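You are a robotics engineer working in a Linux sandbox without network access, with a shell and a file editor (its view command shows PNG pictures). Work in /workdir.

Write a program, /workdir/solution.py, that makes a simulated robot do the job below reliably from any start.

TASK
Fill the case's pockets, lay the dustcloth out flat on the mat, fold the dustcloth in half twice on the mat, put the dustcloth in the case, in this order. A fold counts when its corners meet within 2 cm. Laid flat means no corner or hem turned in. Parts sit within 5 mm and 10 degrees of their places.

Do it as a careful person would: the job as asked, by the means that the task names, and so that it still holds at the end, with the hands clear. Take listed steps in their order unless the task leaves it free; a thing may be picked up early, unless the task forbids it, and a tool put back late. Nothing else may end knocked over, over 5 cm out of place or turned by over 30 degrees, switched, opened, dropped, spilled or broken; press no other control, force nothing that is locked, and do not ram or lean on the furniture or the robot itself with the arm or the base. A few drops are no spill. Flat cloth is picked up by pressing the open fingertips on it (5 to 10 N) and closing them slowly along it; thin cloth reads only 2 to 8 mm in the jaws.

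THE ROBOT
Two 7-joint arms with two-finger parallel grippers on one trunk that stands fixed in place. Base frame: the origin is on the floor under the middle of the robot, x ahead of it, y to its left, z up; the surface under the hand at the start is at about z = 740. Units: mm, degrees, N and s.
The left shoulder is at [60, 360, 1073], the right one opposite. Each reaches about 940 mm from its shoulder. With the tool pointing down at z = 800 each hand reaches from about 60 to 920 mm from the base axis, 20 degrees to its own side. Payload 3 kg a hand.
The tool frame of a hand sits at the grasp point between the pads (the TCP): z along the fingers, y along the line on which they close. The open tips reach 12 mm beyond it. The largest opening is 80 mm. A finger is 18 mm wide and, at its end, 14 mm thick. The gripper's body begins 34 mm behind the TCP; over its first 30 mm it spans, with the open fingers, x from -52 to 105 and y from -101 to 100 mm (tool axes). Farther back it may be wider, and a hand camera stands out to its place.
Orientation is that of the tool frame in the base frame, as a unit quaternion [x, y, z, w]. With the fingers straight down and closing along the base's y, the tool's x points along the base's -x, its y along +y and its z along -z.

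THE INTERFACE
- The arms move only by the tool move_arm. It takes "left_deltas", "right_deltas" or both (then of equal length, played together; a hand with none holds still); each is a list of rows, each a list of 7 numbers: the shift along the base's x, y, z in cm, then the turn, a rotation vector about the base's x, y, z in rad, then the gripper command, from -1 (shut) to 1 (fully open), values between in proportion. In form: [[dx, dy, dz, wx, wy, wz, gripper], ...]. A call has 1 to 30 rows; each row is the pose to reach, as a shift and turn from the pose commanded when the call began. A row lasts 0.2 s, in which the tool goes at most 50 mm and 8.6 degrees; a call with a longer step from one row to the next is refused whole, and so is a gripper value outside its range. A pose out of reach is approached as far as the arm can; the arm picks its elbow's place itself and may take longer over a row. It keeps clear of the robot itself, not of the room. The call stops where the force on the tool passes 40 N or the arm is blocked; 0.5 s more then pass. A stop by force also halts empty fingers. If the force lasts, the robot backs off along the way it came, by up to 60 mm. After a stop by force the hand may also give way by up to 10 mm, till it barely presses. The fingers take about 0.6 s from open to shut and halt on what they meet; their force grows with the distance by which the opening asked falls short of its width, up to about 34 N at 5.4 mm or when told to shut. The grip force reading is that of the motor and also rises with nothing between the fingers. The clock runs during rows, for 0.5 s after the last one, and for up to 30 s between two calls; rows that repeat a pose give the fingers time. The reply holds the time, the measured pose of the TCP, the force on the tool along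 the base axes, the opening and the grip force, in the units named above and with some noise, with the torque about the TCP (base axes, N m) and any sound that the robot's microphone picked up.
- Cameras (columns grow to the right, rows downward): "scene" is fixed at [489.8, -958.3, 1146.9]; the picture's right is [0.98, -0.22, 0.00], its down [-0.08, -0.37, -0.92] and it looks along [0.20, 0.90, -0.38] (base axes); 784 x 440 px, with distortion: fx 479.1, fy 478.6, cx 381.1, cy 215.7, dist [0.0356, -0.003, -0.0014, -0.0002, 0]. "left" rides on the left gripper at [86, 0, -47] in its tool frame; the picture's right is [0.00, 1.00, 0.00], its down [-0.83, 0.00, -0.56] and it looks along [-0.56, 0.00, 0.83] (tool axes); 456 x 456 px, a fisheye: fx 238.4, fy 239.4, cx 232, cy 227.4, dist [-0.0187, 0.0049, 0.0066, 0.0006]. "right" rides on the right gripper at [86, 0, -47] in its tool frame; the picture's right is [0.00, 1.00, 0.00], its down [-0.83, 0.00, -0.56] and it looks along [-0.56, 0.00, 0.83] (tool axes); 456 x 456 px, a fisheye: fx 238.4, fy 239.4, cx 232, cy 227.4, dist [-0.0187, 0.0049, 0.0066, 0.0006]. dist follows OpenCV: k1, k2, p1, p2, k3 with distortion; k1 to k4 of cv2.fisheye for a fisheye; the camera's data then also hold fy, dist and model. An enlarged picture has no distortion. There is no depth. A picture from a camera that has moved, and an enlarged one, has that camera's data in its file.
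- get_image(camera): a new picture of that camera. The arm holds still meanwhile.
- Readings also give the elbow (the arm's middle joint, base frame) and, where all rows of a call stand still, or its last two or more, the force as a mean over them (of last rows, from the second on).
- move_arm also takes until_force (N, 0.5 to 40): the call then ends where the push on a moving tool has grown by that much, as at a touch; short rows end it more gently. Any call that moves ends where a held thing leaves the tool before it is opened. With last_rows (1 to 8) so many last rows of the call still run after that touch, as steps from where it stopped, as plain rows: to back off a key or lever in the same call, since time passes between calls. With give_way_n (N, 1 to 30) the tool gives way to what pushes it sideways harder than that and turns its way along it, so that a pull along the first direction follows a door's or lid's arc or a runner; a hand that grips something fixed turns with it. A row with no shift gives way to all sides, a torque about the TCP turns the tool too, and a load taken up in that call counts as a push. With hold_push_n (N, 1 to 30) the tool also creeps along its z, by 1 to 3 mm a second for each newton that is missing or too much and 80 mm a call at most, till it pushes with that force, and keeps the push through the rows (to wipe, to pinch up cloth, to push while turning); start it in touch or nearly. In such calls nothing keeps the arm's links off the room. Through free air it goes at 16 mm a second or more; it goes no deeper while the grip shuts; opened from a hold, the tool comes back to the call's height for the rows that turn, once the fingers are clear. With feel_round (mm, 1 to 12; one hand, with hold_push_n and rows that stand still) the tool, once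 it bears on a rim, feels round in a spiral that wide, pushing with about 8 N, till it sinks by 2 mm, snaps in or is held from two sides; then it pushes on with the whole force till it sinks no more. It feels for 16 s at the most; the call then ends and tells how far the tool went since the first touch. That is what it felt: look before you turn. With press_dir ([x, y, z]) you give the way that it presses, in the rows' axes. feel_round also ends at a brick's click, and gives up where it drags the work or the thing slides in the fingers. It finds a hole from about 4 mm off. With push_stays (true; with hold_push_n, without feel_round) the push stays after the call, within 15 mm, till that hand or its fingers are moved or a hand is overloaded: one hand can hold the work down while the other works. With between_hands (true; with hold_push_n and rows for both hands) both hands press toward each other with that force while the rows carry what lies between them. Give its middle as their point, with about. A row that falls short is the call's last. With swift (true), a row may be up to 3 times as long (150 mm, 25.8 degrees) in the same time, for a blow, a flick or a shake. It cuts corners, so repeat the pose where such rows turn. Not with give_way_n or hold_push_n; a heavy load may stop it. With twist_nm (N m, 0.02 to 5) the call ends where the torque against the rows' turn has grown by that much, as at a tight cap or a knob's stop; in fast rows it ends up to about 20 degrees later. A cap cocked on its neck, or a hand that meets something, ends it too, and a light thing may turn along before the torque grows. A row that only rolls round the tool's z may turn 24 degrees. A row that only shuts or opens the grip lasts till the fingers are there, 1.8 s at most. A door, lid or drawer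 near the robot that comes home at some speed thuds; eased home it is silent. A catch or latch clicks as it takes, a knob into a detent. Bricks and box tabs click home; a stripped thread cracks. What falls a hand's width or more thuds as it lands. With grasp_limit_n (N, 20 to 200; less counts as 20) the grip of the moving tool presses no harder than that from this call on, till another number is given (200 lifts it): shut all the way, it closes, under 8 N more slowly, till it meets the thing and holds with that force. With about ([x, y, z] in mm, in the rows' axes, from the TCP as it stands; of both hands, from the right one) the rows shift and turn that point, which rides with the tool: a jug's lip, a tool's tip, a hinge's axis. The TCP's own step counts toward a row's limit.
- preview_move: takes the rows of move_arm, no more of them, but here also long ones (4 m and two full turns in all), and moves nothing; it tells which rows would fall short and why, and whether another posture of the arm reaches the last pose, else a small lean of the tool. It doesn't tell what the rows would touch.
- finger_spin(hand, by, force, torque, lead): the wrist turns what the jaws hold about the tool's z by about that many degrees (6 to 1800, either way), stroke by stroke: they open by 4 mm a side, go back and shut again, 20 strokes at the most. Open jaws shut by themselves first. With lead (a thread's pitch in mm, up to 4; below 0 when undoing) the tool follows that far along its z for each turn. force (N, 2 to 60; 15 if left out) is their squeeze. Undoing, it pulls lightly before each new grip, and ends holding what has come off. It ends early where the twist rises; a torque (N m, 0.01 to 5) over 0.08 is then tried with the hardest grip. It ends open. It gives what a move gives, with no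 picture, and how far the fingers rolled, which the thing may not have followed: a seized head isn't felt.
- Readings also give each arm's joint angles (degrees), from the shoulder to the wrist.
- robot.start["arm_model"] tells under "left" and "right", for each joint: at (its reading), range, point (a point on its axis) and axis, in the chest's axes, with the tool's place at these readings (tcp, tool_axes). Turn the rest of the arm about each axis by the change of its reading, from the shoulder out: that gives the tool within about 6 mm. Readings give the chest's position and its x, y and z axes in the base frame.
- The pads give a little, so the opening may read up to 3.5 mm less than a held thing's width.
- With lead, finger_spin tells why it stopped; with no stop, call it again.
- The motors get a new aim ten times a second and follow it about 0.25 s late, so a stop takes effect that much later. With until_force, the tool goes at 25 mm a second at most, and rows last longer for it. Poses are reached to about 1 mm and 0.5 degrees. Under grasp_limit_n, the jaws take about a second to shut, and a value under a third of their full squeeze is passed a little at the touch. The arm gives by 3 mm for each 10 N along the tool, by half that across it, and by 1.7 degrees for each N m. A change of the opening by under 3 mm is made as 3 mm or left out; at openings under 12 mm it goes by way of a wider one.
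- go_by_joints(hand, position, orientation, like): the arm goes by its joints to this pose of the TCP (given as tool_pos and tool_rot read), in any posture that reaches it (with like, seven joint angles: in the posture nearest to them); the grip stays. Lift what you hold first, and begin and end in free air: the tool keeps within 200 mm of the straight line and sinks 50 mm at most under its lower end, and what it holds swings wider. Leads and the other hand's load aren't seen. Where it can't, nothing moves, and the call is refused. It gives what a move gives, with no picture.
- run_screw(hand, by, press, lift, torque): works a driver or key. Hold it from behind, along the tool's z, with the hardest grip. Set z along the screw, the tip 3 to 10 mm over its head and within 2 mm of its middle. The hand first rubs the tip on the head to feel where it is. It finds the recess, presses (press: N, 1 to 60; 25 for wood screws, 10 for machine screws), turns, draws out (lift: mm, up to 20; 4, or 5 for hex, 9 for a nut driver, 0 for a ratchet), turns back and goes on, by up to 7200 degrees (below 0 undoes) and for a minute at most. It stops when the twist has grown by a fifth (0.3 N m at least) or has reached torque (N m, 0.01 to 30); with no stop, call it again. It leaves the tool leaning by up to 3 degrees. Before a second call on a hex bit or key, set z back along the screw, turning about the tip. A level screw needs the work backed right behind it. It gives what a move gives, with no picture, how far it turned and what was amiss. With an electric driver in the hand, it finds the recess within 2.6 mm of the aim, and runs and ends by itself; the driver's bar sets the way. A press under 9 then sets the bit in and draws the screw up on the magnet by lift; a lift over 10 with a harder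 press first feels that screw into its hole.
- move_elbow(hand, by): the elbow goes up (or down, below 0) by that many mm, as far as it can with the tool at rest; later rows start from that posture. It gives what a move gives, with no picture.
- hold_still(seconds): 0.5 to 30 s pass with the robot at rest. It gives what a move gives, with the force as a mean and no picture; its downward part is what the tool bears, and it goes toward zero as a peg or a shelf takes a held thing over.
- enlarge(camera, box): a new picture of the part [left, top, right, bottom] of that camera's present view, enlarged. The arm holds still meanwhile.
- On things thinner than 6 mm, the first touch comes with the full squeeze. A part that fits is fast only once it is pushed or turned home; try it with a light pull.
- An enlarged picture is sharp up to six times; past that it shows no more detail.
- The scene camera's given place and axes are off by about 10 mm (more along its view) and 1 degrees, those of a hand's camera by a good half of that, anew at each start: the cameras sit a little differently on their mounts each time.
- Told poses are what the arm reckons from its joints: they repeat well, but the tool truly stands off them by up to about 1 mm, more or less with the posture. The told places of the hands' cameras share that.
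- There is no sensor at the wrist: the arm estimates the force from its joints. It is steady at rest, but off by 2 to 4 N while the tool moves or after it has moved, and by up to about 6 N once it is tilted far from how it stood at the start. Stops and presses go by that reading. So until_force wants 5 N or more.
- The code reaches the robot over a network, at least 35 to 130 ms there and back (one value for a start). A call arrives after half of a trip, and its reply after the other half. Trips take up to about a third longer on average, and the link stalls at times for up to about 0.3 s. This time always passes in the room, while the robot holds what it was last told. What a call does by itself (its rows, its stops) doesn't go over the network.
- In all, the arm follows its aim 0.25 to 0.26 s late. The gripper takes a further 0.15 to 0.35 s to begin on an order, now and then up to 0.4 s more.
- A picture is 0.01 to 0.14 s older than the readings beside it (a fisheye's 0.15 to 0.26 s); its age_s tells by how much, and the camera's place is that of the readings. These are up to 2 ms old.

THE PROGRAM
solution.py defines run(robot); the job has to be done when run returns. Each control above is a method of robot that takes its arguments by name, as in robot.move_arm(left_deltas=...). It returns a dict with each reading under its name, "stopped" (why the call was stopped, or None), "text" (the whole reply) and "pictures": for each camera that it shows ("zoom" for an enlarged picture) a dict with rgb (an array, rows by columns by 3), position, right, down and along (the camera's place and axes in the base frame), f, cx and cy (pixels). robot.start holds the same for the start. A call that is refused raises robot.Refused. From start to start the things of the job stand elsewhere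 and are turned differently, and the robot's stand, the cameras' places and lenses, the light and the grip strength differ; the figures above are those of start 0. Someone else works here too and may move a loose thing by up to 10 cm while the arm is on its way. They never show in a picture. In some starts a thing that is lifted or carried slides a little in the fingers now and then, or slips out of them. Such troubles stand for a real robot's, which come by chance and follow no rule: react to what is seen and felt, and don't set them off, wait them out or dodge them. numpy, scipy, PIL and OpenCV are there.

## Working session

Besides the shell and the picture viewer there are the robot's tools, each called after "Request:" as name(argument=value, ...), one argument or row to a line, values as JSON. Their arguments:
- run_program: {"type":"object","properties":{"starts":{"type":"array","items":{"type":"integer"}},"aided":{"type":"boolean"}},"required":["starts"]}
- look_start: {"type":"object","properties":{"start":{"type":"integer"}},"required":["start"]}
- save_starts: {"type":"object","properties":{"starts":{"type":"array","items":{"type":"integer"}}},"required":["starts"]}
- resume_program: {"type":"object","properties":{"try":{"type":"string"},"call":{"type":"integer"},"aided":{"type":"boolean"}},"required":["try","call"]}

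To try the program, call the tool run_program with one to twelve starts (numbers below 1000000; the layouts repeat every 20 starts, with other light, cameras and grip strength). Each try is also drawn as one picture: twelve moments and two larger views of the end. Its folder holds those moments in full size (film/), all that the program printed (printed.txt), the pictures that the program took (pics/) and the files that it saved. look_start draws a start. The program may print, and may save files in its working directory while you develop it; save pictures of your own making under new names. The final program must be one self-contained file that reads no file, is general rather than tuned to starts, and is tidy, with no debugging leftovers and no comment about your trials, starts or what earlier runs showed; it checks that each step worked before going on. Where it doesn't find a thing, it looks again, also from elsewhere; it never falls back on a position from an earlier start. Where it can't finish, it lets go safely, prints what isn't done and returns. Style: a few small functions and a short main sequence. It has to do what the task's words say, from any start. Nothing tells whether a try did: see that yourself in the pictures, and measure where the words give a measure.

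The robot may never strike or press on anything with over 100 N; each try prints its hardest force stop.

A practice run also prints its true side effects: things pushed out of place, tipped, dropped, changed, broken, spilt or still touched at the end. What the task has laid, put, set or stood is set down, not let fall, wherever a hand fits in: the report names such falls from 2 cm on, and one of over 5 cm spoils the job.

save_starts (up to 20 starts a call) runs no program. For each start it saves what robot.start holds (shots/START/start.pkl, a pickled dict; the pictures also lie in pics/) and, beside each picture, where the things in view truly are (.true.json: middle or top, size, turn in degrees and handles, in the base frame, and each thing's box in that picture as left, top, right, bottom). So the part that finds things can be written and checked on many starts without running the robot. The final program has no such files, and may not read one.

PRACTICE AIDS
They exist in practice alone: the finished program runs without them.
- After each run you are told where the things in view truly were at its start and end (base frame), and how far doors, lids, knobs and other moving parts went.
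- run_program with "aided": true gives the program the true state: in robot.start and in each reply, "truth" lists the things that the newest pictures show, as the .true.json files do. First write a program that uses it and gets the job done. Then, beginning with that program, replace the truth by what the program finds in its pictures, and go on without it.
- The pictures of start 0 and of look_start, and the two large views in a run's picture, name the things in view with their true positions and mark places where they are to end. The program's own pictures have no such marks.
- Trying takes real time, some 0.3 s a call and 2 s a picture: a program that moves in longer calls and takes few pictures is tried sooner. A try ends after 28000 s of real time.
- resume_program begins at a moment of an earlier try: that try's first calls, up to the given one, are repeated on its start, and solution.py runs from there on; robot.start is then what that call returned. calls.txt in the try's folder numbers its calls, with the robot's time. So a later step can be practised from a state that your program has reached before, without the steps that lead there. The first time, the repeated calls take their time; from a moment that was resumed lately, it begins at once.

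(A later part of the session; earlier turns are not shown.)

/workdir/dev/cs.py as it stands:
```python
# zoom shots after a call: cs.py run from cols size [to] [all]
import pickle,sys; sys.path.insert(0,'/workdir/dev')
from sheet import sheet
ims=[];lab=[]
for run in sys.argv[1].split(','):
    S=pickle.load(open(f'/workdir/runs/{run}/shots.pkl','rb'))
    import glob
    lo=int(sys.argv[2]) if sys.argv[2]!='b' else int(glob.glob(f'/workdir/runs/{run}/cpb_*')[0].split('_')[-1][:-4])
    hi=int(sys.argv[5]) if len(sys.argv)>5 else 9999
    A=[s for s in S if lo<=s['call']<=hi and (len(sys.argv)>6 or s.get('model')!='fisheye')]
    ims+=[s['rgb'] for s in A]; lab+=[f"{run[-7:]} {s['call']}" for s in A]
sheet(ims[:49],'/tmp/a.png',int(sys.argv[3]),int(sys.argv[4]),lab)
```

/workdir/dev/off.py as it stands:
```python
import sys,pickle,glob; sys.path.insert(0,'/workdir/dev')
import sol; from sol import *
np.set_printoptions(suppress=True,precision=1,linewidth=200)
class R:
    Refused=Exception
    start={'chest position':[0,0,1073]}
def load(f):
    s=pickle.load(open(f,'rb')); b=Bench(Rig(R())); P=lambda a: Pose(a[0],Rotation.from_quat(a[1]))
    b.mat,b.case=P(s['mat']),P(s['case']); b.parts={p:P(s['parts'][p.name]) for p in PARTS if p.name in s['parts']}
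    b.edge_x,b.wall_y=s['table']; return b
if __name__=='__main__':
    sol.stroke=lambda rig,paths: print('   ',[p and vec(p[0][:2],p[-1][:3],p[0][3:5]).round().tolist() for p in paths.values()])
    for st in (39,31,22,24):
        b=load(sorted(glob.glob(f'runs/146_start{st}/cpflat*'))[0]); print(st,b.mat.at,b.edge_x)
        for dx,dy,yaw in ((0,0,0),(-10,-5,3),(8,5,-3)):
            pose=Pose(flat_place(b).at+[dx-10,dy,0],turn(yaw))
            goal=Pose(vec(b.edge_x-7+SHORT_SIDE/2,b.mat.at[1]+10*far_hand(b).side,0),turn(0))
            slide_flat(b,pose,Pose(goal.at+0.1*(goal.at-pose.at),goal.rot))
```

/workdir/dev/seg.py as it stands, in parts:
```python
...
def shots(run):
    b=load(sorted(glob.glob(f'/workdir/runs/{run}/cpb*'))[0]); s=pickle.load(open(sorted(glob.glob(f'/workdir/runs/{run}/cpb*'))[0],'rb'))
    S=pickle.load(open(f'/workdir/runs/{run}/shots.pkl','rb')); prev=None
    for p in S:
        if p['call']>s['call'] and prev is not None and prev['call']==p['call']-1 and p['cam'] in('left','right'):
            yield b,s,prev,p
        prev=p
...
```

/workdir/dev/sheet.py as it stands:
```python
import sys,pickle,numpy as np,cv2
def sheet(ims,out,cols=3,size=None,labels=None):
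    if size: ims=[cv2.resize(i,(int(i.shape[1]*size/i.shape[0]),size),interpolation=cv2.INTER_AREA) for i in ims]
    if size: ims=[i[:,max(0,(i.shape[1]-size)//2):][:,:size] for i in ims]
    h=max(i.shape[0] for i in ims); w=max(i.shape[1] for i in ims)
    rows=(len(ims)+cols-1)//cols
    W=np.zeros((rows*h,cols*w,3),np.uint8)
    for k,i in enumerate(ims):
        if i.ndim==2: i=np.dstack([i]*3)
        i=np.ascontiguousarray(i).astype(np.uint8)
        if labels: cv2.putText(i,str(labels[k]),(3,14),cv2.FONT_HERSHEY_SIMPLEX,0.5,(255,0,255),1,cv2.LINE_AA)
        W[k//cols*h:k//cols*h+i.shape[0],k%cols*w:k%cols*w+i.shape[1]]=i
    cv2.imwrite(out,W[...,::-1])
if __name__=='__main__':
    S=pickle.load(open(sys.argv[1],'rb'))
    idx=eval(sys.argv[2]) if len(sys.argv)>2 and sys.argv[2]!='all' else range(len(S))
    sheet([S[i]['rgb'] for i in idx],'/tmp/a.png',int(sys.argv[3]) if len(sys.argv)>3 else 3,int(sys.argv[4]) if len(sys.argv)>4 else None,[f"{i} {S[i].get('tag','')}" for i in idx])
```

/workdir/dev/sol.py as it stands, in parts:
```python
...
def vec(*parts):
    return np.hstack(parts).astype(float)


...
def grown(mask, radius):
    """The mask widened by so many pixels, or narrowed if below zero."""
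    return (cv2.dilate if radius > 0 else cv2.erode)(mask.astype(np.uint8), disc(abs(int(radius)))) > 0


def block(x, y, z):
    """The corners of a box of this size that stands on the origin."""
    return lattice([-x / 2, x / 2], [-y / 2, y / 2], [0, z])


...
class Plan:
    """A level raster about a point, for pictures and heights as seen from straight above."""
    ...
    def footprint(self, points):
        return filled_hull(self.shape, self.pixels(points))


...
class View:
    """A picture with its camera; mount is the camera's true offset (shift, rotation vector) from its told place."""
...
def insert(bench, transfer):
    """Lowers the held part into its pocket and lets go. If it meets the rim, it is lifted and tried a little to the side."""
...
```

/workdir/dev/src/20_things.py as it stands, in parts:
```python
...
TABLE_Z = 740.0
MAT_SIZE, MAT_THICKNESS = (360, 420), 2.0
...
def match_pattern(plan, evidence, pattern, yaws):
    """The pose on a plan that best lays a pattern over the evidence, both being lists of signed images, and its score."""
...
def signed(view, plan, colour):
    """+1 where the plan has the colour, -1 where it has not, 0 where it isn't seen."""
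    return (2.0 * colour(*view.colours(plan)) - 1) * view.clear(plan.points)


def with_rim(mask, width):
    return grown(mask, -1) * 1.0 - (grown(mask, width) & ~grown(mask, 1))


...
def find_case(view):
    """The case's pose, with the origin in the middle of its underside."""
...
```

View /tmp/a.png

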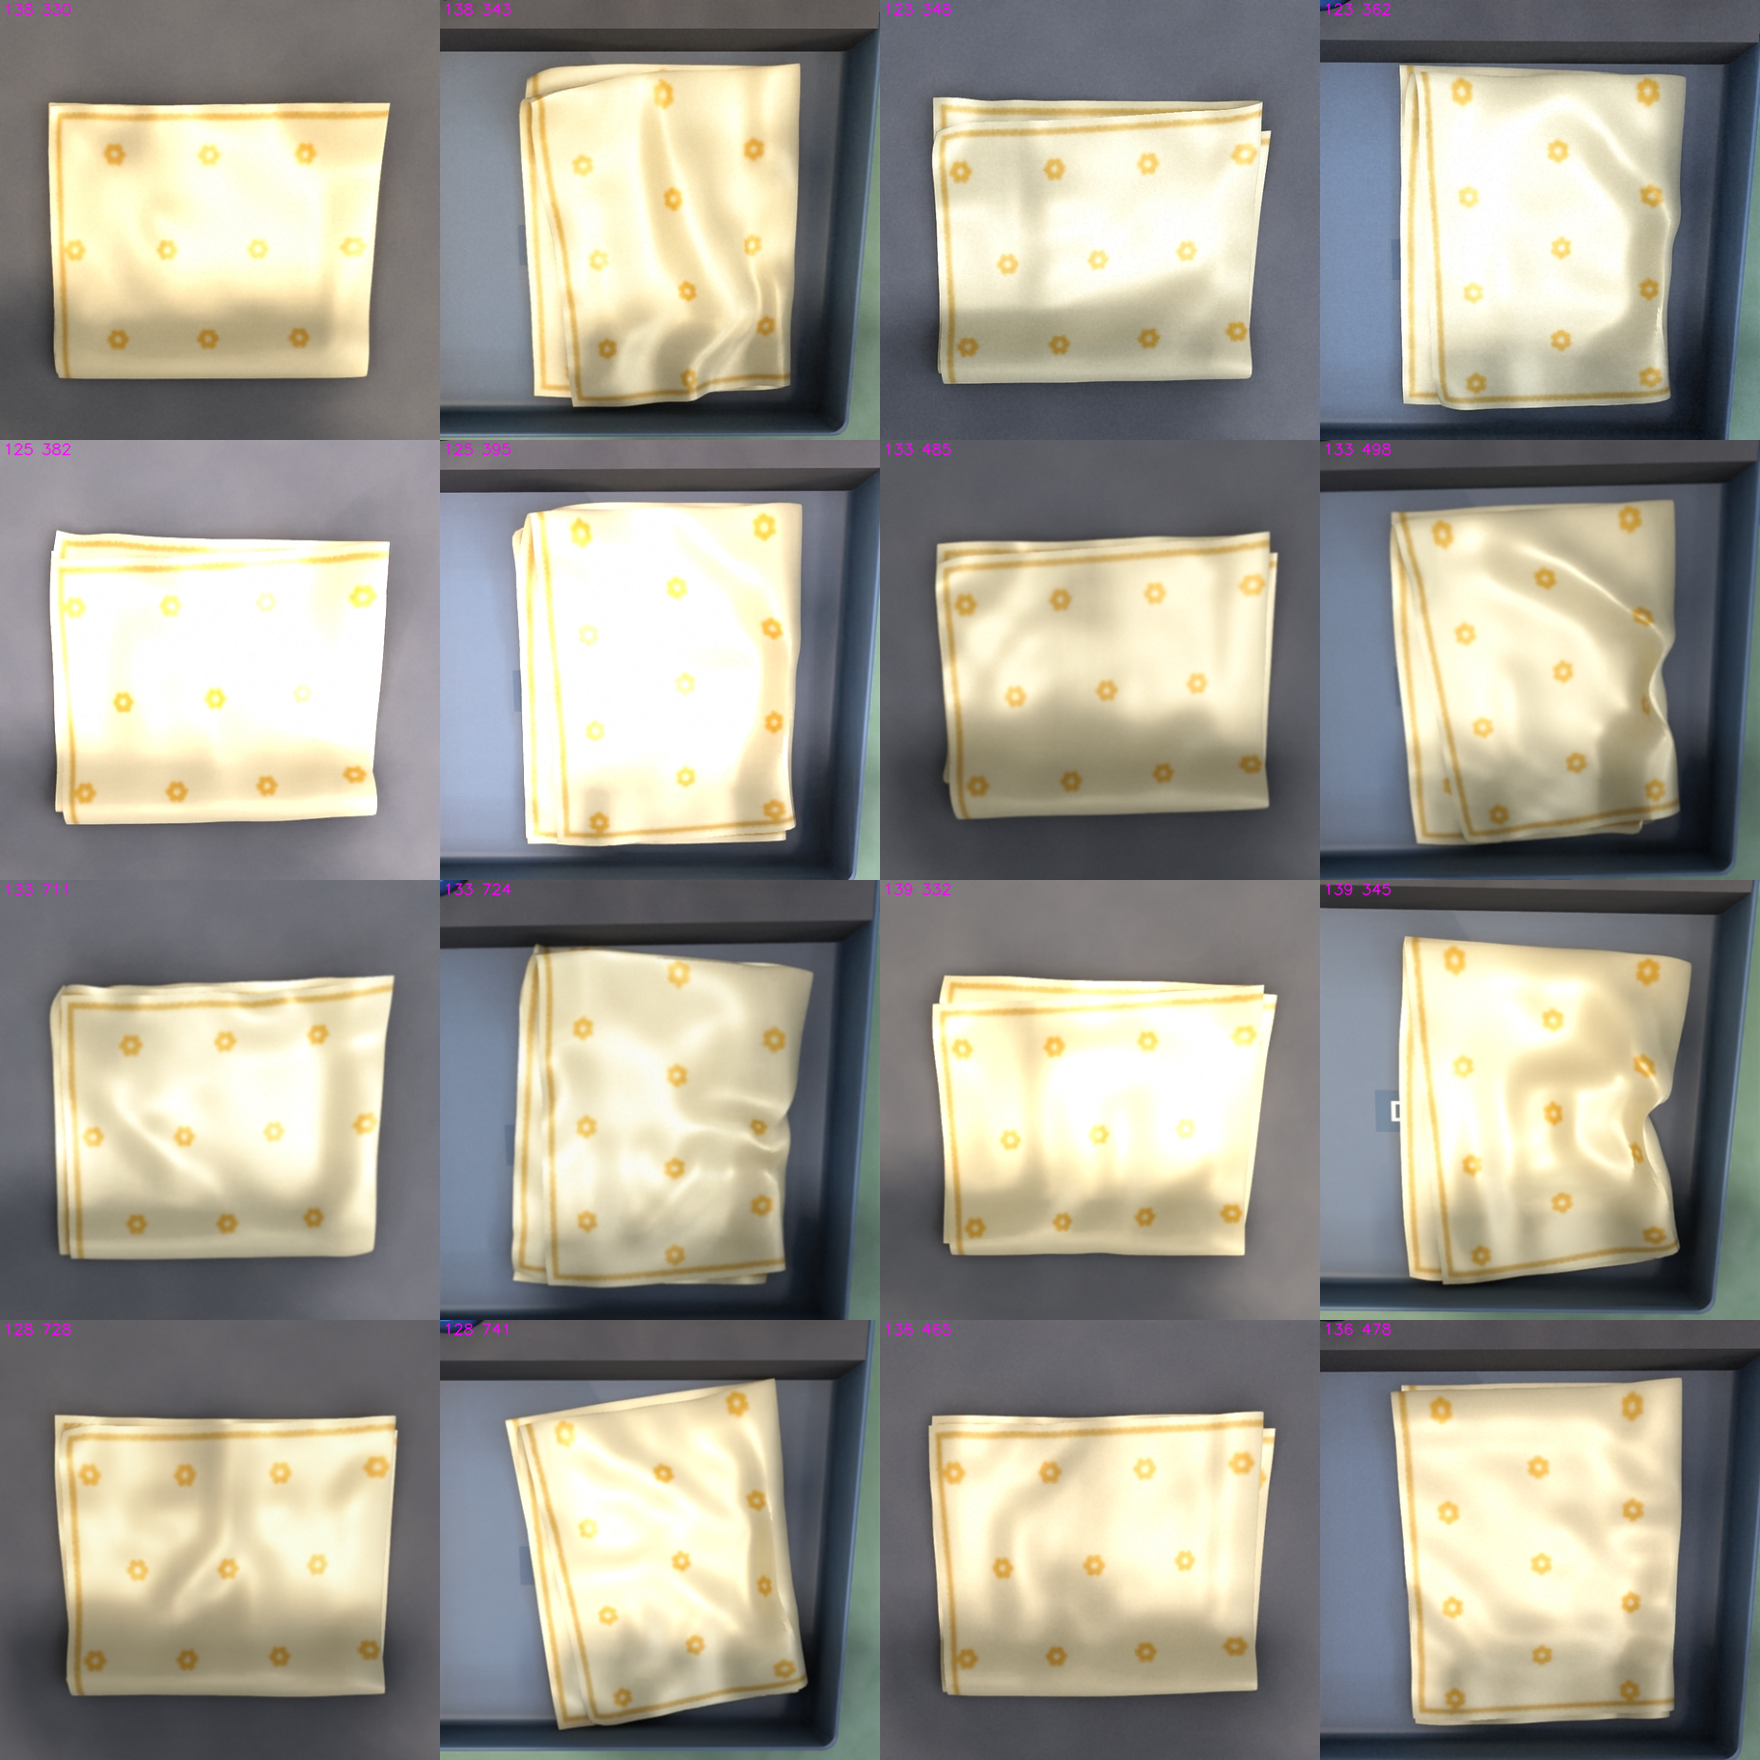

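View /workdir/runs/149_start122/film.png

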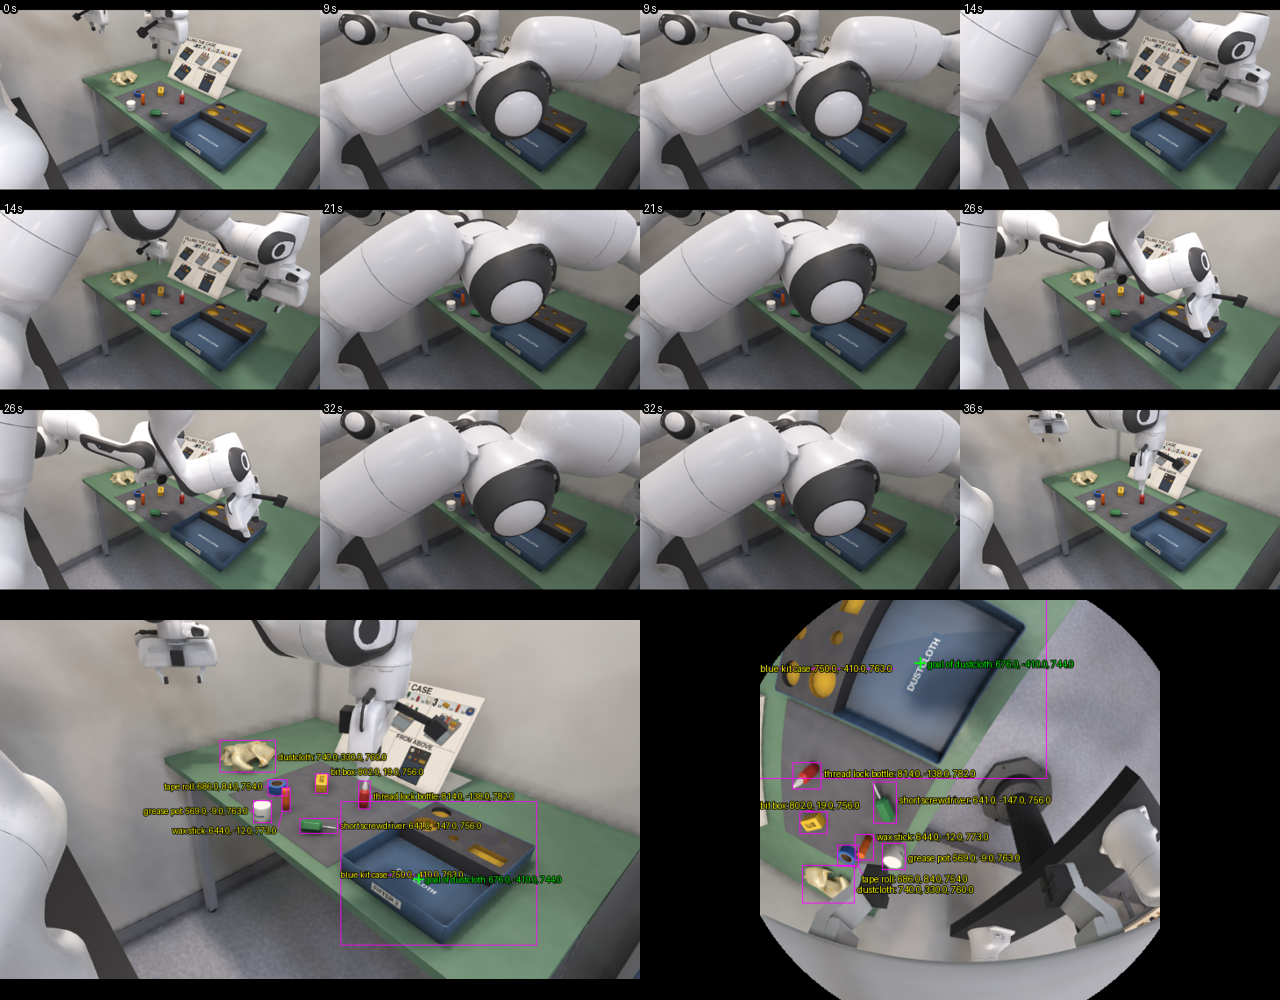

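```bash
cd /workdir; cat dev/src/45_hold.py dev/src/60_flat.py; grep -n "def find_mat" -A28 dev/src/20_things.py; grep -n "def find_case" -A28 dev/src/20_things.py; grep -n "SIZE\|BAY_M" dev/src/20_things.py | head; head -5 runs/149_start122/log.txt | cut -c1-300
```

```text
# ---------------------------------------------------------------- holding the cloth

HOVER_Z, PINCH_OPENING = 860.0, 44.0


@dataclass
class Pinch:
    """Where and how the fingers are set on the cloth, or astride it; a wider second try moves that place inward."""
    at: np.ndarray
    attitude: tuple
    inward: np.ndarray = 0.0
    astride: bool = False

    def waypoint(self, hand, opening=PINCH_OPENING):
        at = self.at + self.inward * (opening - PINCH_OPENING) / 2
        return standing(hand, vec(at[:2], TABLE_Z), self.attitude, opening)


def pressing(push):
    return {"hold_push_n": push, "press_dir": [0, 0, -1]} if push else {}


def has_cloth(hand):
    return hand.opening == 0 and hand.reading("width") > 1.0


def with_tips_at(hand, point, attitude):
    return hand.waypoint(point - tool_turn(attitude).apply(12 * UP), attitude, 0)


def standing(hand, point, attitude, opening):
    """The waypoint that has the fingertips' lowest edge on a point."""
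    return hand.waypoint(point - tool_turn(attitude).apply([-9 * np.sign(attitude[1]), 0, 12]), attitude, opening)


def outward(hand):
    return vec(90 * hand.side, 0, 0)


def aside(hand):
    return hand.waypoint(vec(565, 350 * hand.side, 1030), (60 * hand.side, 0, 0))


def hover(rig, goals):
    """Takes empty hands up, across and down to their waypoints."""
    def lifted(waypoint):
        return raised(waypoint, max(HOVER_Z - waypoint[2], 0))

    for hand in goals:
        hand.mend_posture()
    rig.move({hand: [lifted(hand.here), lifted(goal), goal] for hand, goal in goals.items()})


def together(*stations):
    """The paths of both hands through stations that each give a waypoint for either hand."""
    return {hand: [station[hand] for station in stations] for hand in stations[0]}


def shut_slowly(rig, hands, push, drift=0.0):
    """Shuts the fingers while they press on the cloth, or only skim the bench if there is no push, and lifts them a little."""
    def rows(hand, width):
        return [hand.toward(hand.pose.at + drift * min(step, width) / 2 + (0 if push else 0.3) * UP,
                            opening=max(width - step, 0) * (width > 12)) for step in steps]

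    for _ in range(5):
        steps = vec(0, 0, 0, np.arange(0, max(hand.reading("width") for hand in hands) + 8, 4))
        try:
            rig.play({hand: rows(hand, hand.reading("width")) for hand in hands}, **pressing(push))
            break
        except Mishap as mishap:
            push *= isinstance(mishap, Slip)
    with suppress(Slip):
        rig.play({hand: [hand.toward(hand.pose.at + z * UP, opening=0) for z in (5, 10, 15, 20)] for hand in hands})
    say("shut", push, *[(hand.name, float(hand.reading("width"))) for hand in hands])


def pinch(rig, pinches):
    """Pinches the cloth with hands that are already over their places, and again more widely where one gets none."""
    for opening in PINCH_OPENING, 54, 64:
        goals = {hand: place.waypoint(hand, opening) for hand, place in pinches.items() if not has_cloth(hand)}
        rig.move({hand: [raised(goal, 22)] * 3 + [raised(goal, 10)] for hand, goal in goals.items()}, speed=15)
        skims = {hand: pinches[hand].astride and opening == PINCH_OPENING for hand in goals}
        for astride in set(skims.values()):
            hands = [hand for hand in goals if skims[hand] == astride]
            rig.move({hand: [raised(goals[hand], -2)] for hand in hands}, speed=1.5, until_force=6)
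            say("touch", astride, *[hand.pose.at[2] - goals[hand][2] for hand in hands])
            shut_slowly(rig, hands, 0 if astride else 9)
        if all(map(has_cloth, pinches)):
            return
    raise Mishap("the cloth would not be pinched")


def plan_pinch(bench, hand, at, way, inward):
    """A pinch with the camera side toward a compass direction, or as near to it as reach and room allow, or None."""
    heights = bench.heights(6)
    for twist in 0, 20, -20, 180, 40, -40, 160, 200, 140, 220:
        pads = np.array([Pose(at, turn(way + twist))(lattice([-6, 0, 6], [24 * side, 30 * side], [0])) for side in (1, -1)])
        for lean in 0, 12, 24, -15:
            place = Pinch(at, (way + twist, lean, 0), inward, bench.cloth.covers(pads).mean(1).max() < 0.3)
            low = raised(place.waypoint(hand), 6)
            on_table = pads[..., 0].min() > bench.edge_x + 3 and at[1] < bench.wall_y - 130
            if on_table and hand.reaches(low[:3], low[3:6], 5) and bench.overlap(heights, hull_at(low)) <= 0:
                return place
    return None


def tip_pinch(bench, hand, tip):
    inward = -heading(tip.way)
    return plan_pinch(bench, hand, tip.at + 31 * inward, tip.way, inward)


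def grasp(rig, pinches):
    say("grasp", *[(hand.name, vec(place.at[:2], place.attitude[:2]).round()) for hand, place in pinches.items()])
    hover(rig, {hand: raised(place.waypoint(hand), 60) for hand, place in pinches.items()})
    pinch(rig, pinches)


def release(rig, hands, away=(0, 0, 15), opening=40):
    """Opens the fingers, draws them off the cloth and lifts them."""
    rig.move({hand: [hand.toward(opening=opening)] * 3 + [hand.toward(hand.pose.at + away + z * UP, opening=opening) for z in (0, 60)]
              for hand in hands}, speed=12)


def put_down(bench):
    """After a mishap: clears the free hands away, and lets what the others still hold down on the mat."""
    rig = bench.rig
    holders = [hand for hand in rig.hands if has_cloth(hand)]
    for hand in set(rig.hands) - set(holders):
        with suppress(Mishap):
            back = [-40 * (hand.pose.at[0] < bench.edge_x), 0, 10]
            rig.move({hand: [hand.toward(opening=50)] * 3 + [hand.toward(hand.pose.at + back, opening=50)]})
        with suppress(Mishap):
            hover(rig, {hand: aside(hand)})
    if any(hand.pose.at[2] > 800 or hand.pose.at[0] < bench.edge_x + 15 for hand in holders):
        shift = vec(690, bench.lane, 0) - np.mean([hand.pose.at for hand in holders], 0)
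        with suppress(Mishap):
            rig.move({hand: [hand.toward(vec(hand.pose.at[:2], max(hand.pose.at[2], 900)))] +
                      [hand.toward(vec((hand.pose.at + shift)[:2] + [x, 0], z)) for x, z in ((60, 980), (-70, 790))]
                      for hand in holders}, speed=20)
    if holders:
        with suppress(Mishap):
            release(rig, holders)
# ---------------------------------------------------------------- laying the cloth flat

STROKE_ROWS = 18


def trail(bench, hand):
    """Lifts the cloth clear with one hand and draws it out along the table, so that a corner trails last."""
    rig, side = bench.rig, hand.side
    start, end = bench.lane - 150 * side, bench.lane + (350 if side > 0 else -200)
    hanging = tipped(outward(hand), 30, -45 * side)
    hover(rig, {rig.other(hand): aside(rig.other(hand))})
    rig.move({hand: [hand.toward(hand.pose.at + 120 * UP), hand.waypoint(vec(660, start + 200 * side, 1210), hanging),
                     hand.waypoint(vec(670, start, 1195), hanging)]}, speed=30)
    rig.rest(0.5)
    rig.move({hand: [hand.waypoint(vec(670, end, 785), outward(hand))]}, speed=25)


def abreast(bench, spacing, x, z):
    """Both hands side by side across the lane, leaning forward as far as that reach needs."""
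    return {hand: hand.waypoint(vec(x, bench.lane + hand.side * spacing / 2, z),
                                tipped(outward(hand) + [0, 8, 0], np.clip((x - 740) / 4.5, 0, 28), 0)) for hand in bench.rig.hands}


def stretch(bench, x, z):
    """Lifts the cloth with both hands and draws them apart till it is taut. Gives their spacing."""
    rig = bench.rig
    spacing = norm(rig.left.pose.at - rig.right.pose.at) - 10
    rig.move(together({hand: hand.toward(hand.pose.at + 50 * UP) for hand in rig.hands},
                      abreast(bench, spacing, 690, 940), abreast(bench, spacing, x, z)), speed=24)
    rig.move(together(abreast(bench, 470, x, z)), speed=2.5, until_force=6)
    rig.rest(0.5)
    say("stretch", spacing + 10, norm(rig.left.pose.at - rig.right.pose.at), rig.left.reading("width"), rig.right.reading("width"))
    spacing = norm(rig.left.pose.at - rig.right.pose.at)
    if spacing > 462 or not all(map(has_cloth, rig.hands)):
        raise Slip("the cloth slipped as it was stretched")
    return spacing - 4


def pinch_any(bench, tips, hands):
    """Pinches the first of the tips that one of the hands can get at. Gives that hand."""
    for tip in tips:
        for hand in hands:
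            place = tip_pinch(bench, hand, tip)
            if place:
                if len(hands) > 1:
                    hover(bench.rig, {bench.rig.other(hand): aside(bench.rig.other(hand))})
                grasp(bench.rig, {hand: place})
                return hand
    raise Mishap("no tip of the cloth is in reach")


def open_by_diagonal(bench, cloth):
    """Gets hold of two opposite corners and lays the cloth down doubled, so that all four corners show."""
    rig, tips = bench.rig, sorted(cloth.tips, key=lambda tip: -tip.likeness)
    for enough in 395, 375, 350:
        hand = pinch_any(bench, tips, rig.hands)
        trail(bench, hand)
        cloth = see_cloth(bench, vec(700, bench.lane - 20 * hand.side, 0))
        tips = sorted(cloth.tips, key=lambda tip: -norm(tip.at - hand.pose.at) - 20 * tip.likeness)
        say("tail", *[vec(tip.at[:2], tip.way, norm((tip.at - hand.pose.at)[:2]), tip.likeness) for tip in tips[:2]])
        if tips and norm((tips[0].at - hand.pose.at)[:2]) > enough:
            pinch_any(bench, tips[:1], [rig.other(hand)])
            spacing = stretch(bench, 850, 1010)
            rig.move(together(abreast(bench, spacing, 860, 960), abreast(bench, spacing, 600, 765)), speed=18)
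            release(rig, rig.hands)
            return
        release(rig, [hand])


def corner_pinch(bench, hand, cloth, tip, along, inward):
    """A pinch across the hem at a corner that lies open, or else None."""
    for inset in 11, 18:
        start, way = tip.at + inset * along, bearing(-along)
        if cloth.covers(start - 4 * along + np.arange(12, 66, 6)[:, None] * inward).all():
            place = plan_pinch(bench, hand, start + 31 * inward, way, inward)
            return place if place and abs(place.attitude[0] - way) < 25 else None
    return None


def plan_hem(bench, cloth):
    """The best pinches at the ends of a long hem that lies on top, and whether both ends lie open; or None."""
    plans = []
    for ends in combinations(sorted(cloth.tips, key=lambda tip: -tip.at[1]), 2):
        span = ends[0].at - ends[1].at
        if 298 < norm(span) < 370 and span[1] > 0.55 * norm(span):
            share, course = cloth.hem_between(*ends)
            across = np.cross(UP, unit(span))
            across *= np.sign(cloth.covers(course + 30 * across).mean() - cloth.covers(course - 30 * across).mean() + 1e-3)
            pinches, open_ends = {}, 0
            for hand, tip, stripe in zip(bench.rig.hands, ends, (course, course[::-1])):
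                along = unit(stripe[25] - stripe[3])
                inward = np.cross(UP, along) * np.sign(np.cross(UP, along) @ across)
                place = corner_pinch(bench, hand, cloth, tip, along, inward)
                pinches[hand], open_ends = place or tip_pinch(bench, hand, tip), open_ends + bool(place)
            say("hem", ends[0].at[:2], ends[1].at[:2], round(float(share), 2), norm(span), open_ends, all(pinches.values()))
            if share > 0.7 and all(pinches.values()):
                merit = 3 * share + 0.2 * open_ends + norm(span) / 150 - course[:, 0].mean() / 600
                plans.append((merit, pinches, open_ends == 2 and norm(span) > 325))
    return max(plans, key=lambda plan: plan[0])[1:] if plans else None


def plan_stroke(bench, hand, spots, rise):
    """The path on which the shut fingertips go through the spots, that much over the mat or the table; or None."""
    heights, on_mat = bench.heights(10), (vec(MAT_SIZE) / 2 - np.abs(bench.mat.inverse()(spots)[:, :2])).min(1)
    heights[heights <= bench.mat.at[2] + 1] = 0
    spots = np.c_[spots[:, :2], np.interp(on_mat, [0, 12], [TABLE_Z, bench.mat.at[2]]) + rise]
    for facing, lean in product((0, 20, -15, 40, 70), (22, 10, 28, 35)):
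        path = [standing(hand, spot, (facing * hand.side, lean, 0), 0) for spot in spots]
        if all(hand.reaches(w[:3], w[3:6], 14, may_flip=False) and bench.overlap(heights, hull_at(w)) < 4 for w in path[::-1]):
            return path
    return None


def stroke(rig, paths):
    """Sets the fingertips down, draws them along their paths and lifts them. One call does it, so that the push stays even."""
    if not all(paths.values()):
        raise Mishap("the cloth's corners are out of reach")
    say("stroke", *[vec(path[0][:2], path[-1][:2], path[0][3:5]).round() for path in paths.values()])
    hover(rig, {hand: raised(path[0], 13) for hand, path in paths.items()})
    rig.play({hand: [raised(path[0], z) for z in (9, 6, 4, 2, 1, 0, 0)] + path + [raised(path[-1], z) for z in (0, 0, 6, 15, 30)]
              for hand, path in paths.items()})


def slide(bench, corners, goals, end):
    """Presses on the left and right corner of the near (-1) or far (1) hem and draws these as far toward their goals as
    reach allows, keeping the hem taut."""
    def track(hand, corner, goal):
        offsets = [(18 if end < 0 else -8, -inset * hand.side, 0) for inset in (20 if end < 0 else 11, 24, 36, 48, 62)]
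        spots = np.linspace(corner, goal, STROKE_ROWS)
        return next(filter(None, (plan_stroke(bench, hand, spots + offset, -2.8) for offset in offsets)), None)

    goals = np.mean(goals, 0) + np.outer([0.5, -0.5], unit(goals[0] - goals[1])) * max(norm(corners[0] - corners[1]) + 4, LONG_SIDE)
    for share in 1, 0.9, 0.75, 0.5:
        paths = {hand: track(hand, at, at + share * (goal - at)) for hand, at, goal in zip(bench.rig.hands, corners, goals)}
        if all(paths.values()):
            break
    stroke(bench.rig, paths)


def dog_ears(cloth, pose, slack):
    """The corners of the spread cloth that are turned in: for each its direction, and the middle and length of its crease."""
    ears = []
    for way in pose.yaw + vec(45, 135, -135, -45):
        middle, length = cloth.corner(way)
        missing = (SHORT_SIDE + LONG_SIDE) / np.sqrt(8) - (cloth.farthest(way) - pose.at) @ heading(way)
        say("corner", length, missing)
        if length > 12 * slack or missing > 9 * slack:
            ears.append((way, middle, max(length, 2 * missing)))
    return ears


def brush_out(bench, way, middle, length):
    """Skims outward over a turned-in corner and presses it down."""
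    hand = bench.rig.left if way > 0 else bench.rig.right
    hover(bench.rig, {bench.rig.other(hand): aside(bench.rig.other(hand))})
    spots = middle + np.linspace(-length / 2 - 28, length / 4, STROKE_ROWS)[:, None] * heading(way)
    stroke(bench.rig, {hand: plan_stroke(bench, hand, spots, vec([2.3] * (STROKE_ROWS - 1), -1))})


def hem_corners(pose, end):
    """The left and the right corner of the flat cloth's near (-1) or far (1) hem."""
    return pose([[end * SHORT_SIDE / 2, side * LONG_SIDE / 2, 0] for side in (1, -1)])


def slide_flat(bench, pose, goal):
    """Draws the flat cloth to a new pose by the hem that leads."""
    end = 1 if goal.at[0] > pose.at[0] else -1
    slide(bench, hem_corners(pose, end), hem_corners(goal, end), end)


def flat_place(bench):
    return Pose(vec(bench.mat.at[0] - 18, bench.lane, bench.mat.at[2]), turn(0))


def lay_by_hem(bench, pinches, neat):
    """Hangs the cloth from a long hem and lays it down. Held neatly, it is let go with that hem hanging over the table's
    edge, where the pinched creases fall open, and is then drawn back onto the mat. Otherwise the free hem is laid nearest."""
    rig, edge = bench.rig, bench.edge_x
    grasp(rig, pinches)
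    spacing = stretch(bench, 820 if neat else edge + 40, 1065)
    if neat and spacing > 305:
        rig.move(together(*[abreast(bench, spacing, x, z) for x, z in ((820, 1020), (edge + 5, 790), (edge - 45, 755))]), speed=20)
        release(rig, rig.hands, (-20, 0, 30), 50)
        cloth = see_cloth(bench, flat_place(bench).at)
        corners = cloth.farthest(45), cloth.farthest(-45)
        if abs(norm(corners[0] - corners[1]) - LONG_SIDE) < 40:
            slide(bench, corners, hem_corners(flat_place(bench), 1), 1)
    else:
        rig.move(together(*[abreast(bench, spacing, x, z) for x, z in ((edge + 10, 1018), (edge + 305, 780))]), speed=20)
        release(rig, rig.hands)


def lay_flat(bench):
    """Works on the cloth till it lies flat and square on the mat, allowing more and more for a wave or curl that stays
    in it. Gives its pose."""
    brushed, spreads = False, 0
    for _ in range(16):
        cloth = see_cloth(bench, bench.cloth.middle if bench.cloth else bench.mat.at + [-30, 300, 0])
        pose, gap = cloth.fit((SHORT_SIDE, LONG_SIDE))
        spread, slack = gap < 18 and abs(pose.yaw) < 25, np.interp(spreads, [1, 5], [1, 1.9])
        ears = dog_ears(cloth, pose, slack)
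        over_mat = (np.abs(bench.mat.inverse()(cloth.outline)[:, :2]) - vec(MAT_SIZE) / 2).max()
        say("flat?", gap, pose.at, pose.yaw, over_mat, cloth.hems_show)
        brushed, spreads = spread and bool(ears) and not brushed, spreads + spread
        try:
            if brushed:
                for ear in ears:
                    brush_out(bench, *ear)
            elif spread and gap < 11 * slack and not ears and cloth.hems_show:
                if over_mat < 2:
                    return pose
                slide_flat(bench, pose, flat_place(bench))
            elif hem := plan_hem(bench, cloth):
                lay_by_hem(bench, *hem)
            else:
                open_by_diagonal(bench, cloth)
        except Mishap as mishap:
            say("mishap", mishap)
            put_down(bench)
    raise Trouble("the dustcloth could not be laid flat")
181:def find_mat(view):
182-    def pattern(patch, rot):
183-        inside = patch.footprint(rot.apply(block(*MAT_SIZE, 0)))
184-        return [-with_rim(inside, 6) * ~grown(inside, -10)]
185-
186-    plan = Plan(vec(760, 0, TABLE_Z + MAT_THICKNESS), 420, 700, 3)
187-    pose, score = match_pattern(plan, [signed(view, plan, table_green)], pattern, np.arange(-20, 21, 2))
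188-    return pose if score > 0.45 else None
189-
190-
191-def find_case(view):
192-    """The case's pose, with the origin in the middle of its underside."""
193-    def pattern(patch, rot):
194-        pockets = np.any([patch.footprint(rot.apply(part.pocket + vec(part.pocket_at, 0))) for part in PARTS], 0)
195-        outside = patch.footprint(rot.apply(block(*CASE_SIZE)))
196-        bay = patch.footprint(rot.apply(block(*BAY_SIZE, 0) + BAY_MIDDLE))
197-        return with_rim(pockets, 4), with_rim(bay, 8) * ~grown(bay, -10), -with_rim(outside, 5) * ~grown(outside, -6)
198-
199-    plan = Plan(vec(760, -100, TABLE_Z + CASE_SIZE[2]), 420, 700, 2.5)
200-    evidence = [signed(view, plan, colour) for colour in (pocket_yellow, case_blue, table_green)]
201-    pose, score = match_pattern(plan, evidence, pattern, np.arange(-40, 41, 4))
202-    pose, score = match_pattern(plan, evidence, pattern, pose.yaw + np.arange(-3, 4))
203-    return Pose(pose.at - CASE_SIZE[2] * UP, pose.rot) if score > 0.35 else None
204-
205-
206-def find_table_end(view, start, way):
207-    """How far the green table top goes on from a point in a compass direction, or None."""
208-    steps = np.arange(0, 400, 0.5)
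209-    band = start + steps[:, None, None] * heading(way) + np.arange(-150, 150, 4)[:, None] * heading(way + 90)
191:def find_case(view):
192-    """The case's pose, with the origin in the middle of its underside."""
193-    def pattern(patch, rot):
194-        pockets = np.any([patch.footprint(rot.apply(part.pocket + vec(part.pocket_at, 0))) for part in PARTS], 0)
195-        outside = patch.footprint(rot.apply(block(*CASE_SIZE)))
196-        bay = patch.footprint(rot.apply(block(*BAY_SIZE, 0) + BAY_MIDDLE))
197-        return with_rim(pockets, 4), with_rim(bay, 8) * ~grown(bay, -10), -with_rim(outside, 5) * ~grown(outside, -6)
198-
199-    plan = Plan(vec(760, -100, TABLE_Z + CASE_SIZE[2]), 420, 700, 2.5)
200-    evidence = [signed(view, plan, colour) for colour in (pocket_yellow, case_blue, table_green)]
201-    pose, score = match_pattern(plan, evidence, pattern, np.arange(-40, 41, 4))
202-    pose, score = match_pattern(plan, evidence, pattern, pose.yaw + np.arange(-3, 4))
203-    return Pose(pose.at - CASE_SIZE[2] * UP, pose.rot) if score > 0.35 else None
204-
205-
206-def find_table_end(view, start, way):
207-    """How far the green table top goes on from a point in a compass direction, or None."""
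208-    steps = np.arange(0, 400, 0.5)
209-    band = start + steps[:, None, None] * heading(way) + np.arange(-150, 150, 4)[:, None] * heading(way + 90)
210-    rgb = view.sample(band) / view.grey
211-    green = np.median(rgb[..., 1] - rgb[..., 0], 1)
212-    level = np.maximum.accumulate(green)
213-    beyond = steps[(green < level / 2) & (level > 0.08)]
214-    return beyond[0] if len(beyond) else None
4:MAT_SIZE, MAT_THICKNESS = (360, 420), 2.0
5:CASE_SIZE, POCKET_DEPTH = (350, 250, 46), 14.0
6:BAY_MIDDLE, BAY_SIZE = vec(-74, 0, 4), (192, 240)
128:            z = floor(view.on_level(outline, TABLE_Z + CASE_SIZE[2] + 10).mean(0))
183:        inside = patch.footprint(rot.apply(block(*MAT_SIZE, 0)))
195:        outside = patch.footprint(rot.apply(block(*CASE_SIZE)))
196:        bay = patch.footprint(rot.apply(block(*BAY_SIZE, 0) + BAY_MIDDLE))
199:    plan = Plan(vec(760, -100, TABLE_Z + CASE_SIZE[2]), 420, 700, 2.5)
203:    return Pose(pose.at - CASE_SIZE[2] * UP, pose.rot) if score > 0.35 else None
   [stop] 30 stopped in row 6 (right hand): the force on the tool passed its limit  [-0.9, -1.4, 0.0] [-0.8, -1.3, 2.0] [717.1, -119.6, 947.1] [326.1, 180.1, 1130.0] [27.0, 66.9, 28.9, 35.1, -30.8, 78.7, -124.9] [774.2, -732.4, 948.3] [324.0, -522.9, 1173.8] [-36.1, 58.0, 16.9, 49.2, -13.7, 69.9, -1
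real 29 cpu 2
```

```bash
cd /workdir; python3 dev/cs.py 149_start122 0 3 456 12 all
```

```text
(no output)
```

View /tmp/a.png

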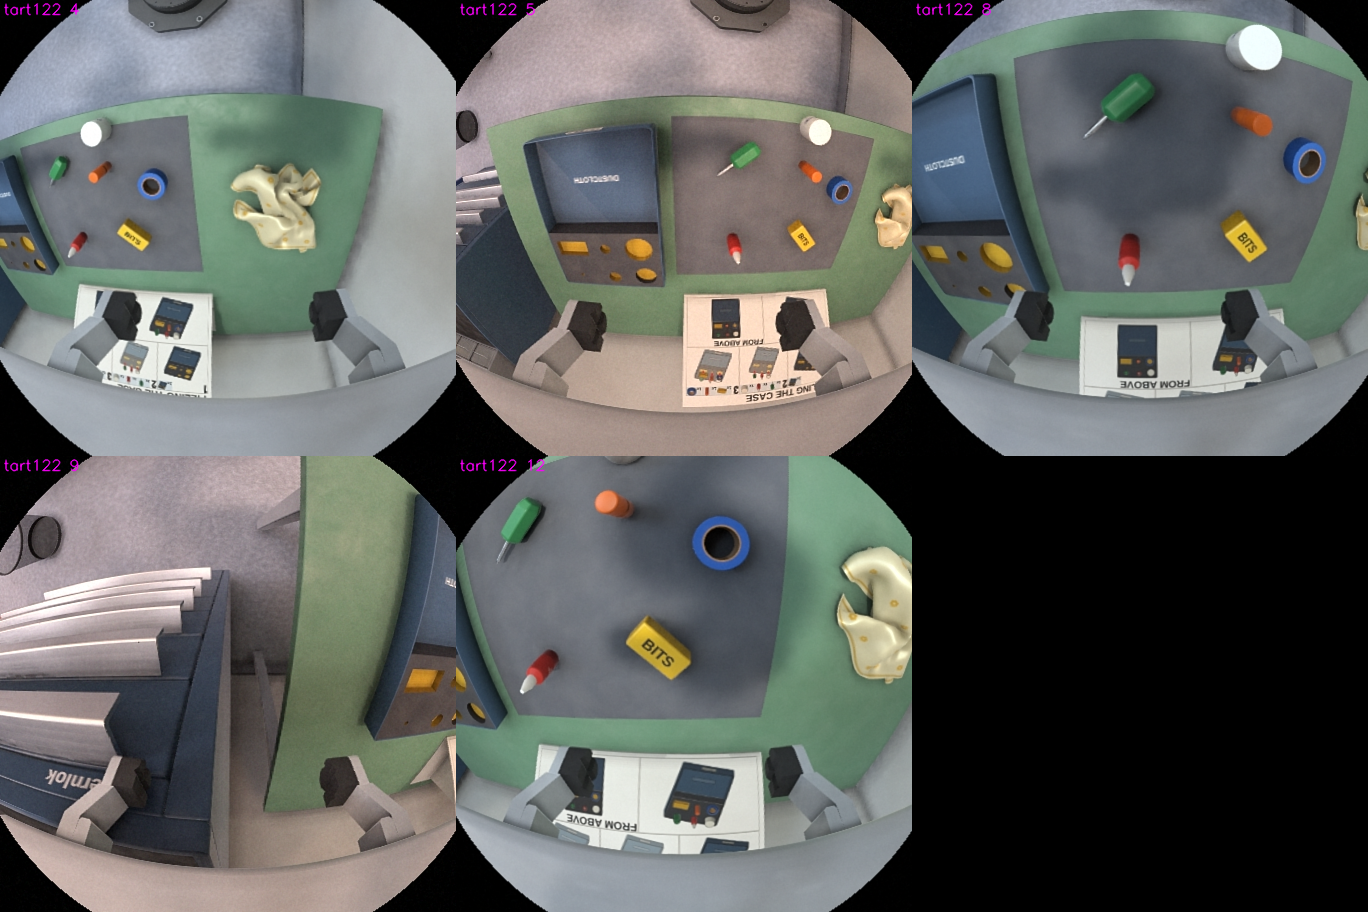

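```bash
cd /workdir; grep -n "def tinted" -A12 dev/src/20_things.py; grep -n "table_green\b.*=\|case_blue.*=\|pocket_yellow.*=" dev/src/*.py; sed -n 150,190p dev/src/20_things.py; cat > dev/matchk.py <<'E'
import sys,pickle,glob; sys.path.insert(0,'/workdir/dev')
from off import *
from multiprocessing import Pool
def one(f):
    S=pickle.load(open(f,'rb'))[:2]; out=f.split('/')[-2]
    for p in S:
        v=View(p,np.zeros(6))
        def pattern(patch, rot):
            inside = patch.footprint(rot.apply(block(*MAT_SIZE, 0)))
            return [-with_rim(inside, 6) * ~grown(inside, -10)]
        plan = Plan(vec(760, 0, TABLE_Z + MAT_THICKNESS), 420, 700, 3)
        pose, score = match_pattern(plan, [signed(v, plan, table_green)], pattern, np.arange(-20, 21, 2))
        c=find_case(v) if p['cam']=='right' else None
        out+=f"  {p['cam']} {pose.at[:2].round()} {pose.yaw:.0f} {score:.2f} case {c and c.at[:2].round()}"
    return out
if __name__=='__main__':
    with Pool(8) as P:
        for o in P.imap(one,sorted(glob.glob('/workdir/runs/14[79]_*/shots.pkl'))): print(o)
E
nproc; time python3 dev/matchk.py
```

```text
9:def tinted(middle, spread, least_saturation):
10-    """A test for a hue; a strictness above 1 asks for more saturation."""
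11-    return lambda hue, saturation, value, strictness=1: (
12-        (np.abs(wrap(hue - middle)) < spread) & (saturation > least_saturation * strictness))
13-
14-
15-def white(hue, saturation, value, strictness=1):
16-    return (saturation < 0.22) & (value > 0.5 + 0.8 * strictness)
17-
18-
19-table_green = tinted(130, 45, 0.11)
20-case_blue = tinted(212, 25, 0.2)
21-pocket_yellow = tinted(44, 24, 0.3)
dev/src/20_things.py:19:table_green = tinted(130, 45, 0.11)
dev/src/20_things.py:20:case_blue = tinted(212, 25, 0.2)
dev/src/20_things.py:21:pocket_yellow = tinted(44, 24, 0.3)
    fits = [fit_silhouette(view, part.pocket, yellow_rim, outline) for strictness in STRICTNESS
            for outline in blobs(pocket_yellow(hue, saturation, value, strictness) | (part is DRIVER) & (value < 0.5))
            if norm(view.on_level(outline, expected.at[2]).mean(0) - expected.at) < 20]
    pose, misfit = min(fits, key=lambda fit: fit[1], default=(None, np.inf))
    say("pocket", part.name, len(fits), misfit, pose and pose.at, pose and pose.yaw, "expected", expected.at)
    if misfit > 1.2:
        return None
    return Pose(vec(pose.at[:2], expected.at[2]), expected.rot if part.is_round else pose.rot)


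def match_pattern(plan, evidence, pattern, yaws):
    """The pose on a plan that best lays a pattern over the evidence, both being lists of signed images, and its score."""
    best = -np.inf, None
    for yaw in yaws:
        patch = Plan(vec(0, 0, 0), 300, 300, plan.cell)
        score = sum(cv2.filter2D(np.float32(image), -1, np.float32(kernel / np.abs(kernel).sum()), borderType=cv2.BORDER_CONSTANT)
                    for image, kernel in zip(evidence, pattern(patch, turn(yaw))))
        _, top, _, px = cv2.minMaxLoc(score)
        best = max(best, (top / len(evidence), Pose(plan.world(px), turn(yaw))), key=lambda item: item[0])
    return best[::-1]


def signed(view, plan, colour):
    """+1 where the plan has the colour, -1 where it has not, 0 where it isn't seen."""
    return (2.0 * colour(*view.colours(plan)) - 1) * view.clear(plan.points)


def with_rim(mask, width):
    return grown(mask, -1) * 1.0 - (grown(mask, width) & ~grown(mask, 1))


def find_mat(view):
    def pattern(patch, rot):
        inside = patch.footprint(rot.apply(block(*MAT_SIZE, 0)))
        return [-with_rim(inside, 6) * ~grown(inside, -10)]

    plan = Plan(vec(760, 0, TABLE_Z + MAT_THICKNESS), 420, 700, 3)
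    pose, score = match_pattern(plan, [signed(view, plan, table_green)], pattern, np.arange(-20, 21, 2))
    return pose if score > 0.45 else None


2
147_start40  left [751. -56.] 0 0.73 case None  right [751. -53.] 0 0.81 case [ 750. -410.]
147_start41  left [736. -44.] 0 0.76 case None  right [748. -53.] 0 0.79 case [ 745. -408.]
147_start46  left [730. -47.] 0 0.78 case None  right [742. -56.] 0 0.80 case [ 745. -410.]
147_start47  left [742. -50.] 0 0.72 case None  right [745. -44.] 0 0.81 case [ 750. -400.]
147_start48  left [748. -41.] 0 0.61 case None  right [745. -47.] 0 0.72 case [ 748. -402.]
147_start49  left [748. -44.] 0 0.65 case None  right [739. -53.] 0 0.72 case [ 740. -408.]
147_start50  left [745. -53.] 0 0.64 case None  right [739. -62.] 0 0.57 case [ 740. -415.]
147_start51  left [733.  43.] 0 0.85 case None  right [754.  52.] 0 0.67 case [ 752. -308.]
147_start52  left [742.  52.] 0 0.79 case None  right [751.  52.] 0 0.74 case [ 755. -318.]
147_start55  left [751. -62.] 0 0.70 case None  right [742. -53.] 0 0.78 case [ 748. -405.]
147_start57  left [751. -47.] 0 0.70 case None  right [748. -50.] 0 0.76 case [ 750. -418.]
147_start58  left [736. -53.] 0 0.78 case None  right [742. -50.] 0 0.82 case [ 748. -408.]
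149_start104  left [745. -47.] 0 0.66 case None  right [736. -53.] 0 0.65 case [ 738. -405.]
149_start122  left [745. -47.] 2 0.62 case None  right [ 754. -353.] 2 0.55 case [ 748. -402.]
149_start123  left [748. -62.] 0 0.72 case None  right [745. -59.] 0 0.81 case [ 750. -420.]
149_start125  left [739. -47.] 0 0.75 case None  right [742. -53.] 0 0.83 case [ 750. -410.]
149_start128  left [745. -44.] 0 0.73 case None  right [748. -50.] 0 0.82 case [ 752. -410.]
149_start131  left [739.  46.] 0 0.84 case None  right [742.  46.] 0 0.64 case [ 740. -312.]
149_start133  left [739. -62.] 0 0.75 case None  right [745. -50.] 0 0.82 case [ 755. -412.]
149_start134  left [733. -65.] 0 0.73 case None  right [739. -44.] 0 0.84 case [ 745. -402.]
149_start135  left [736. -59.] 0 0.75 case None  right [745. -53.] 0 0.80 case [ 745. -420.]
149_start136  left [733. -59.] 0 0.71 case None  right [742. -50.] 0 0.68 case [ 740. -400.]
149_start138  left [736. -56.] 0 0.77 case None  right [739. -53.] 0 0.82 case [ 745. -412.]
149_start139  left [742. -29.] 0 0.54 case None  right [745. -56.] -2 0.75 case [ 742. -415.]
real	0m21.671s
user	0m39.824s
sys	0m2.322s
```

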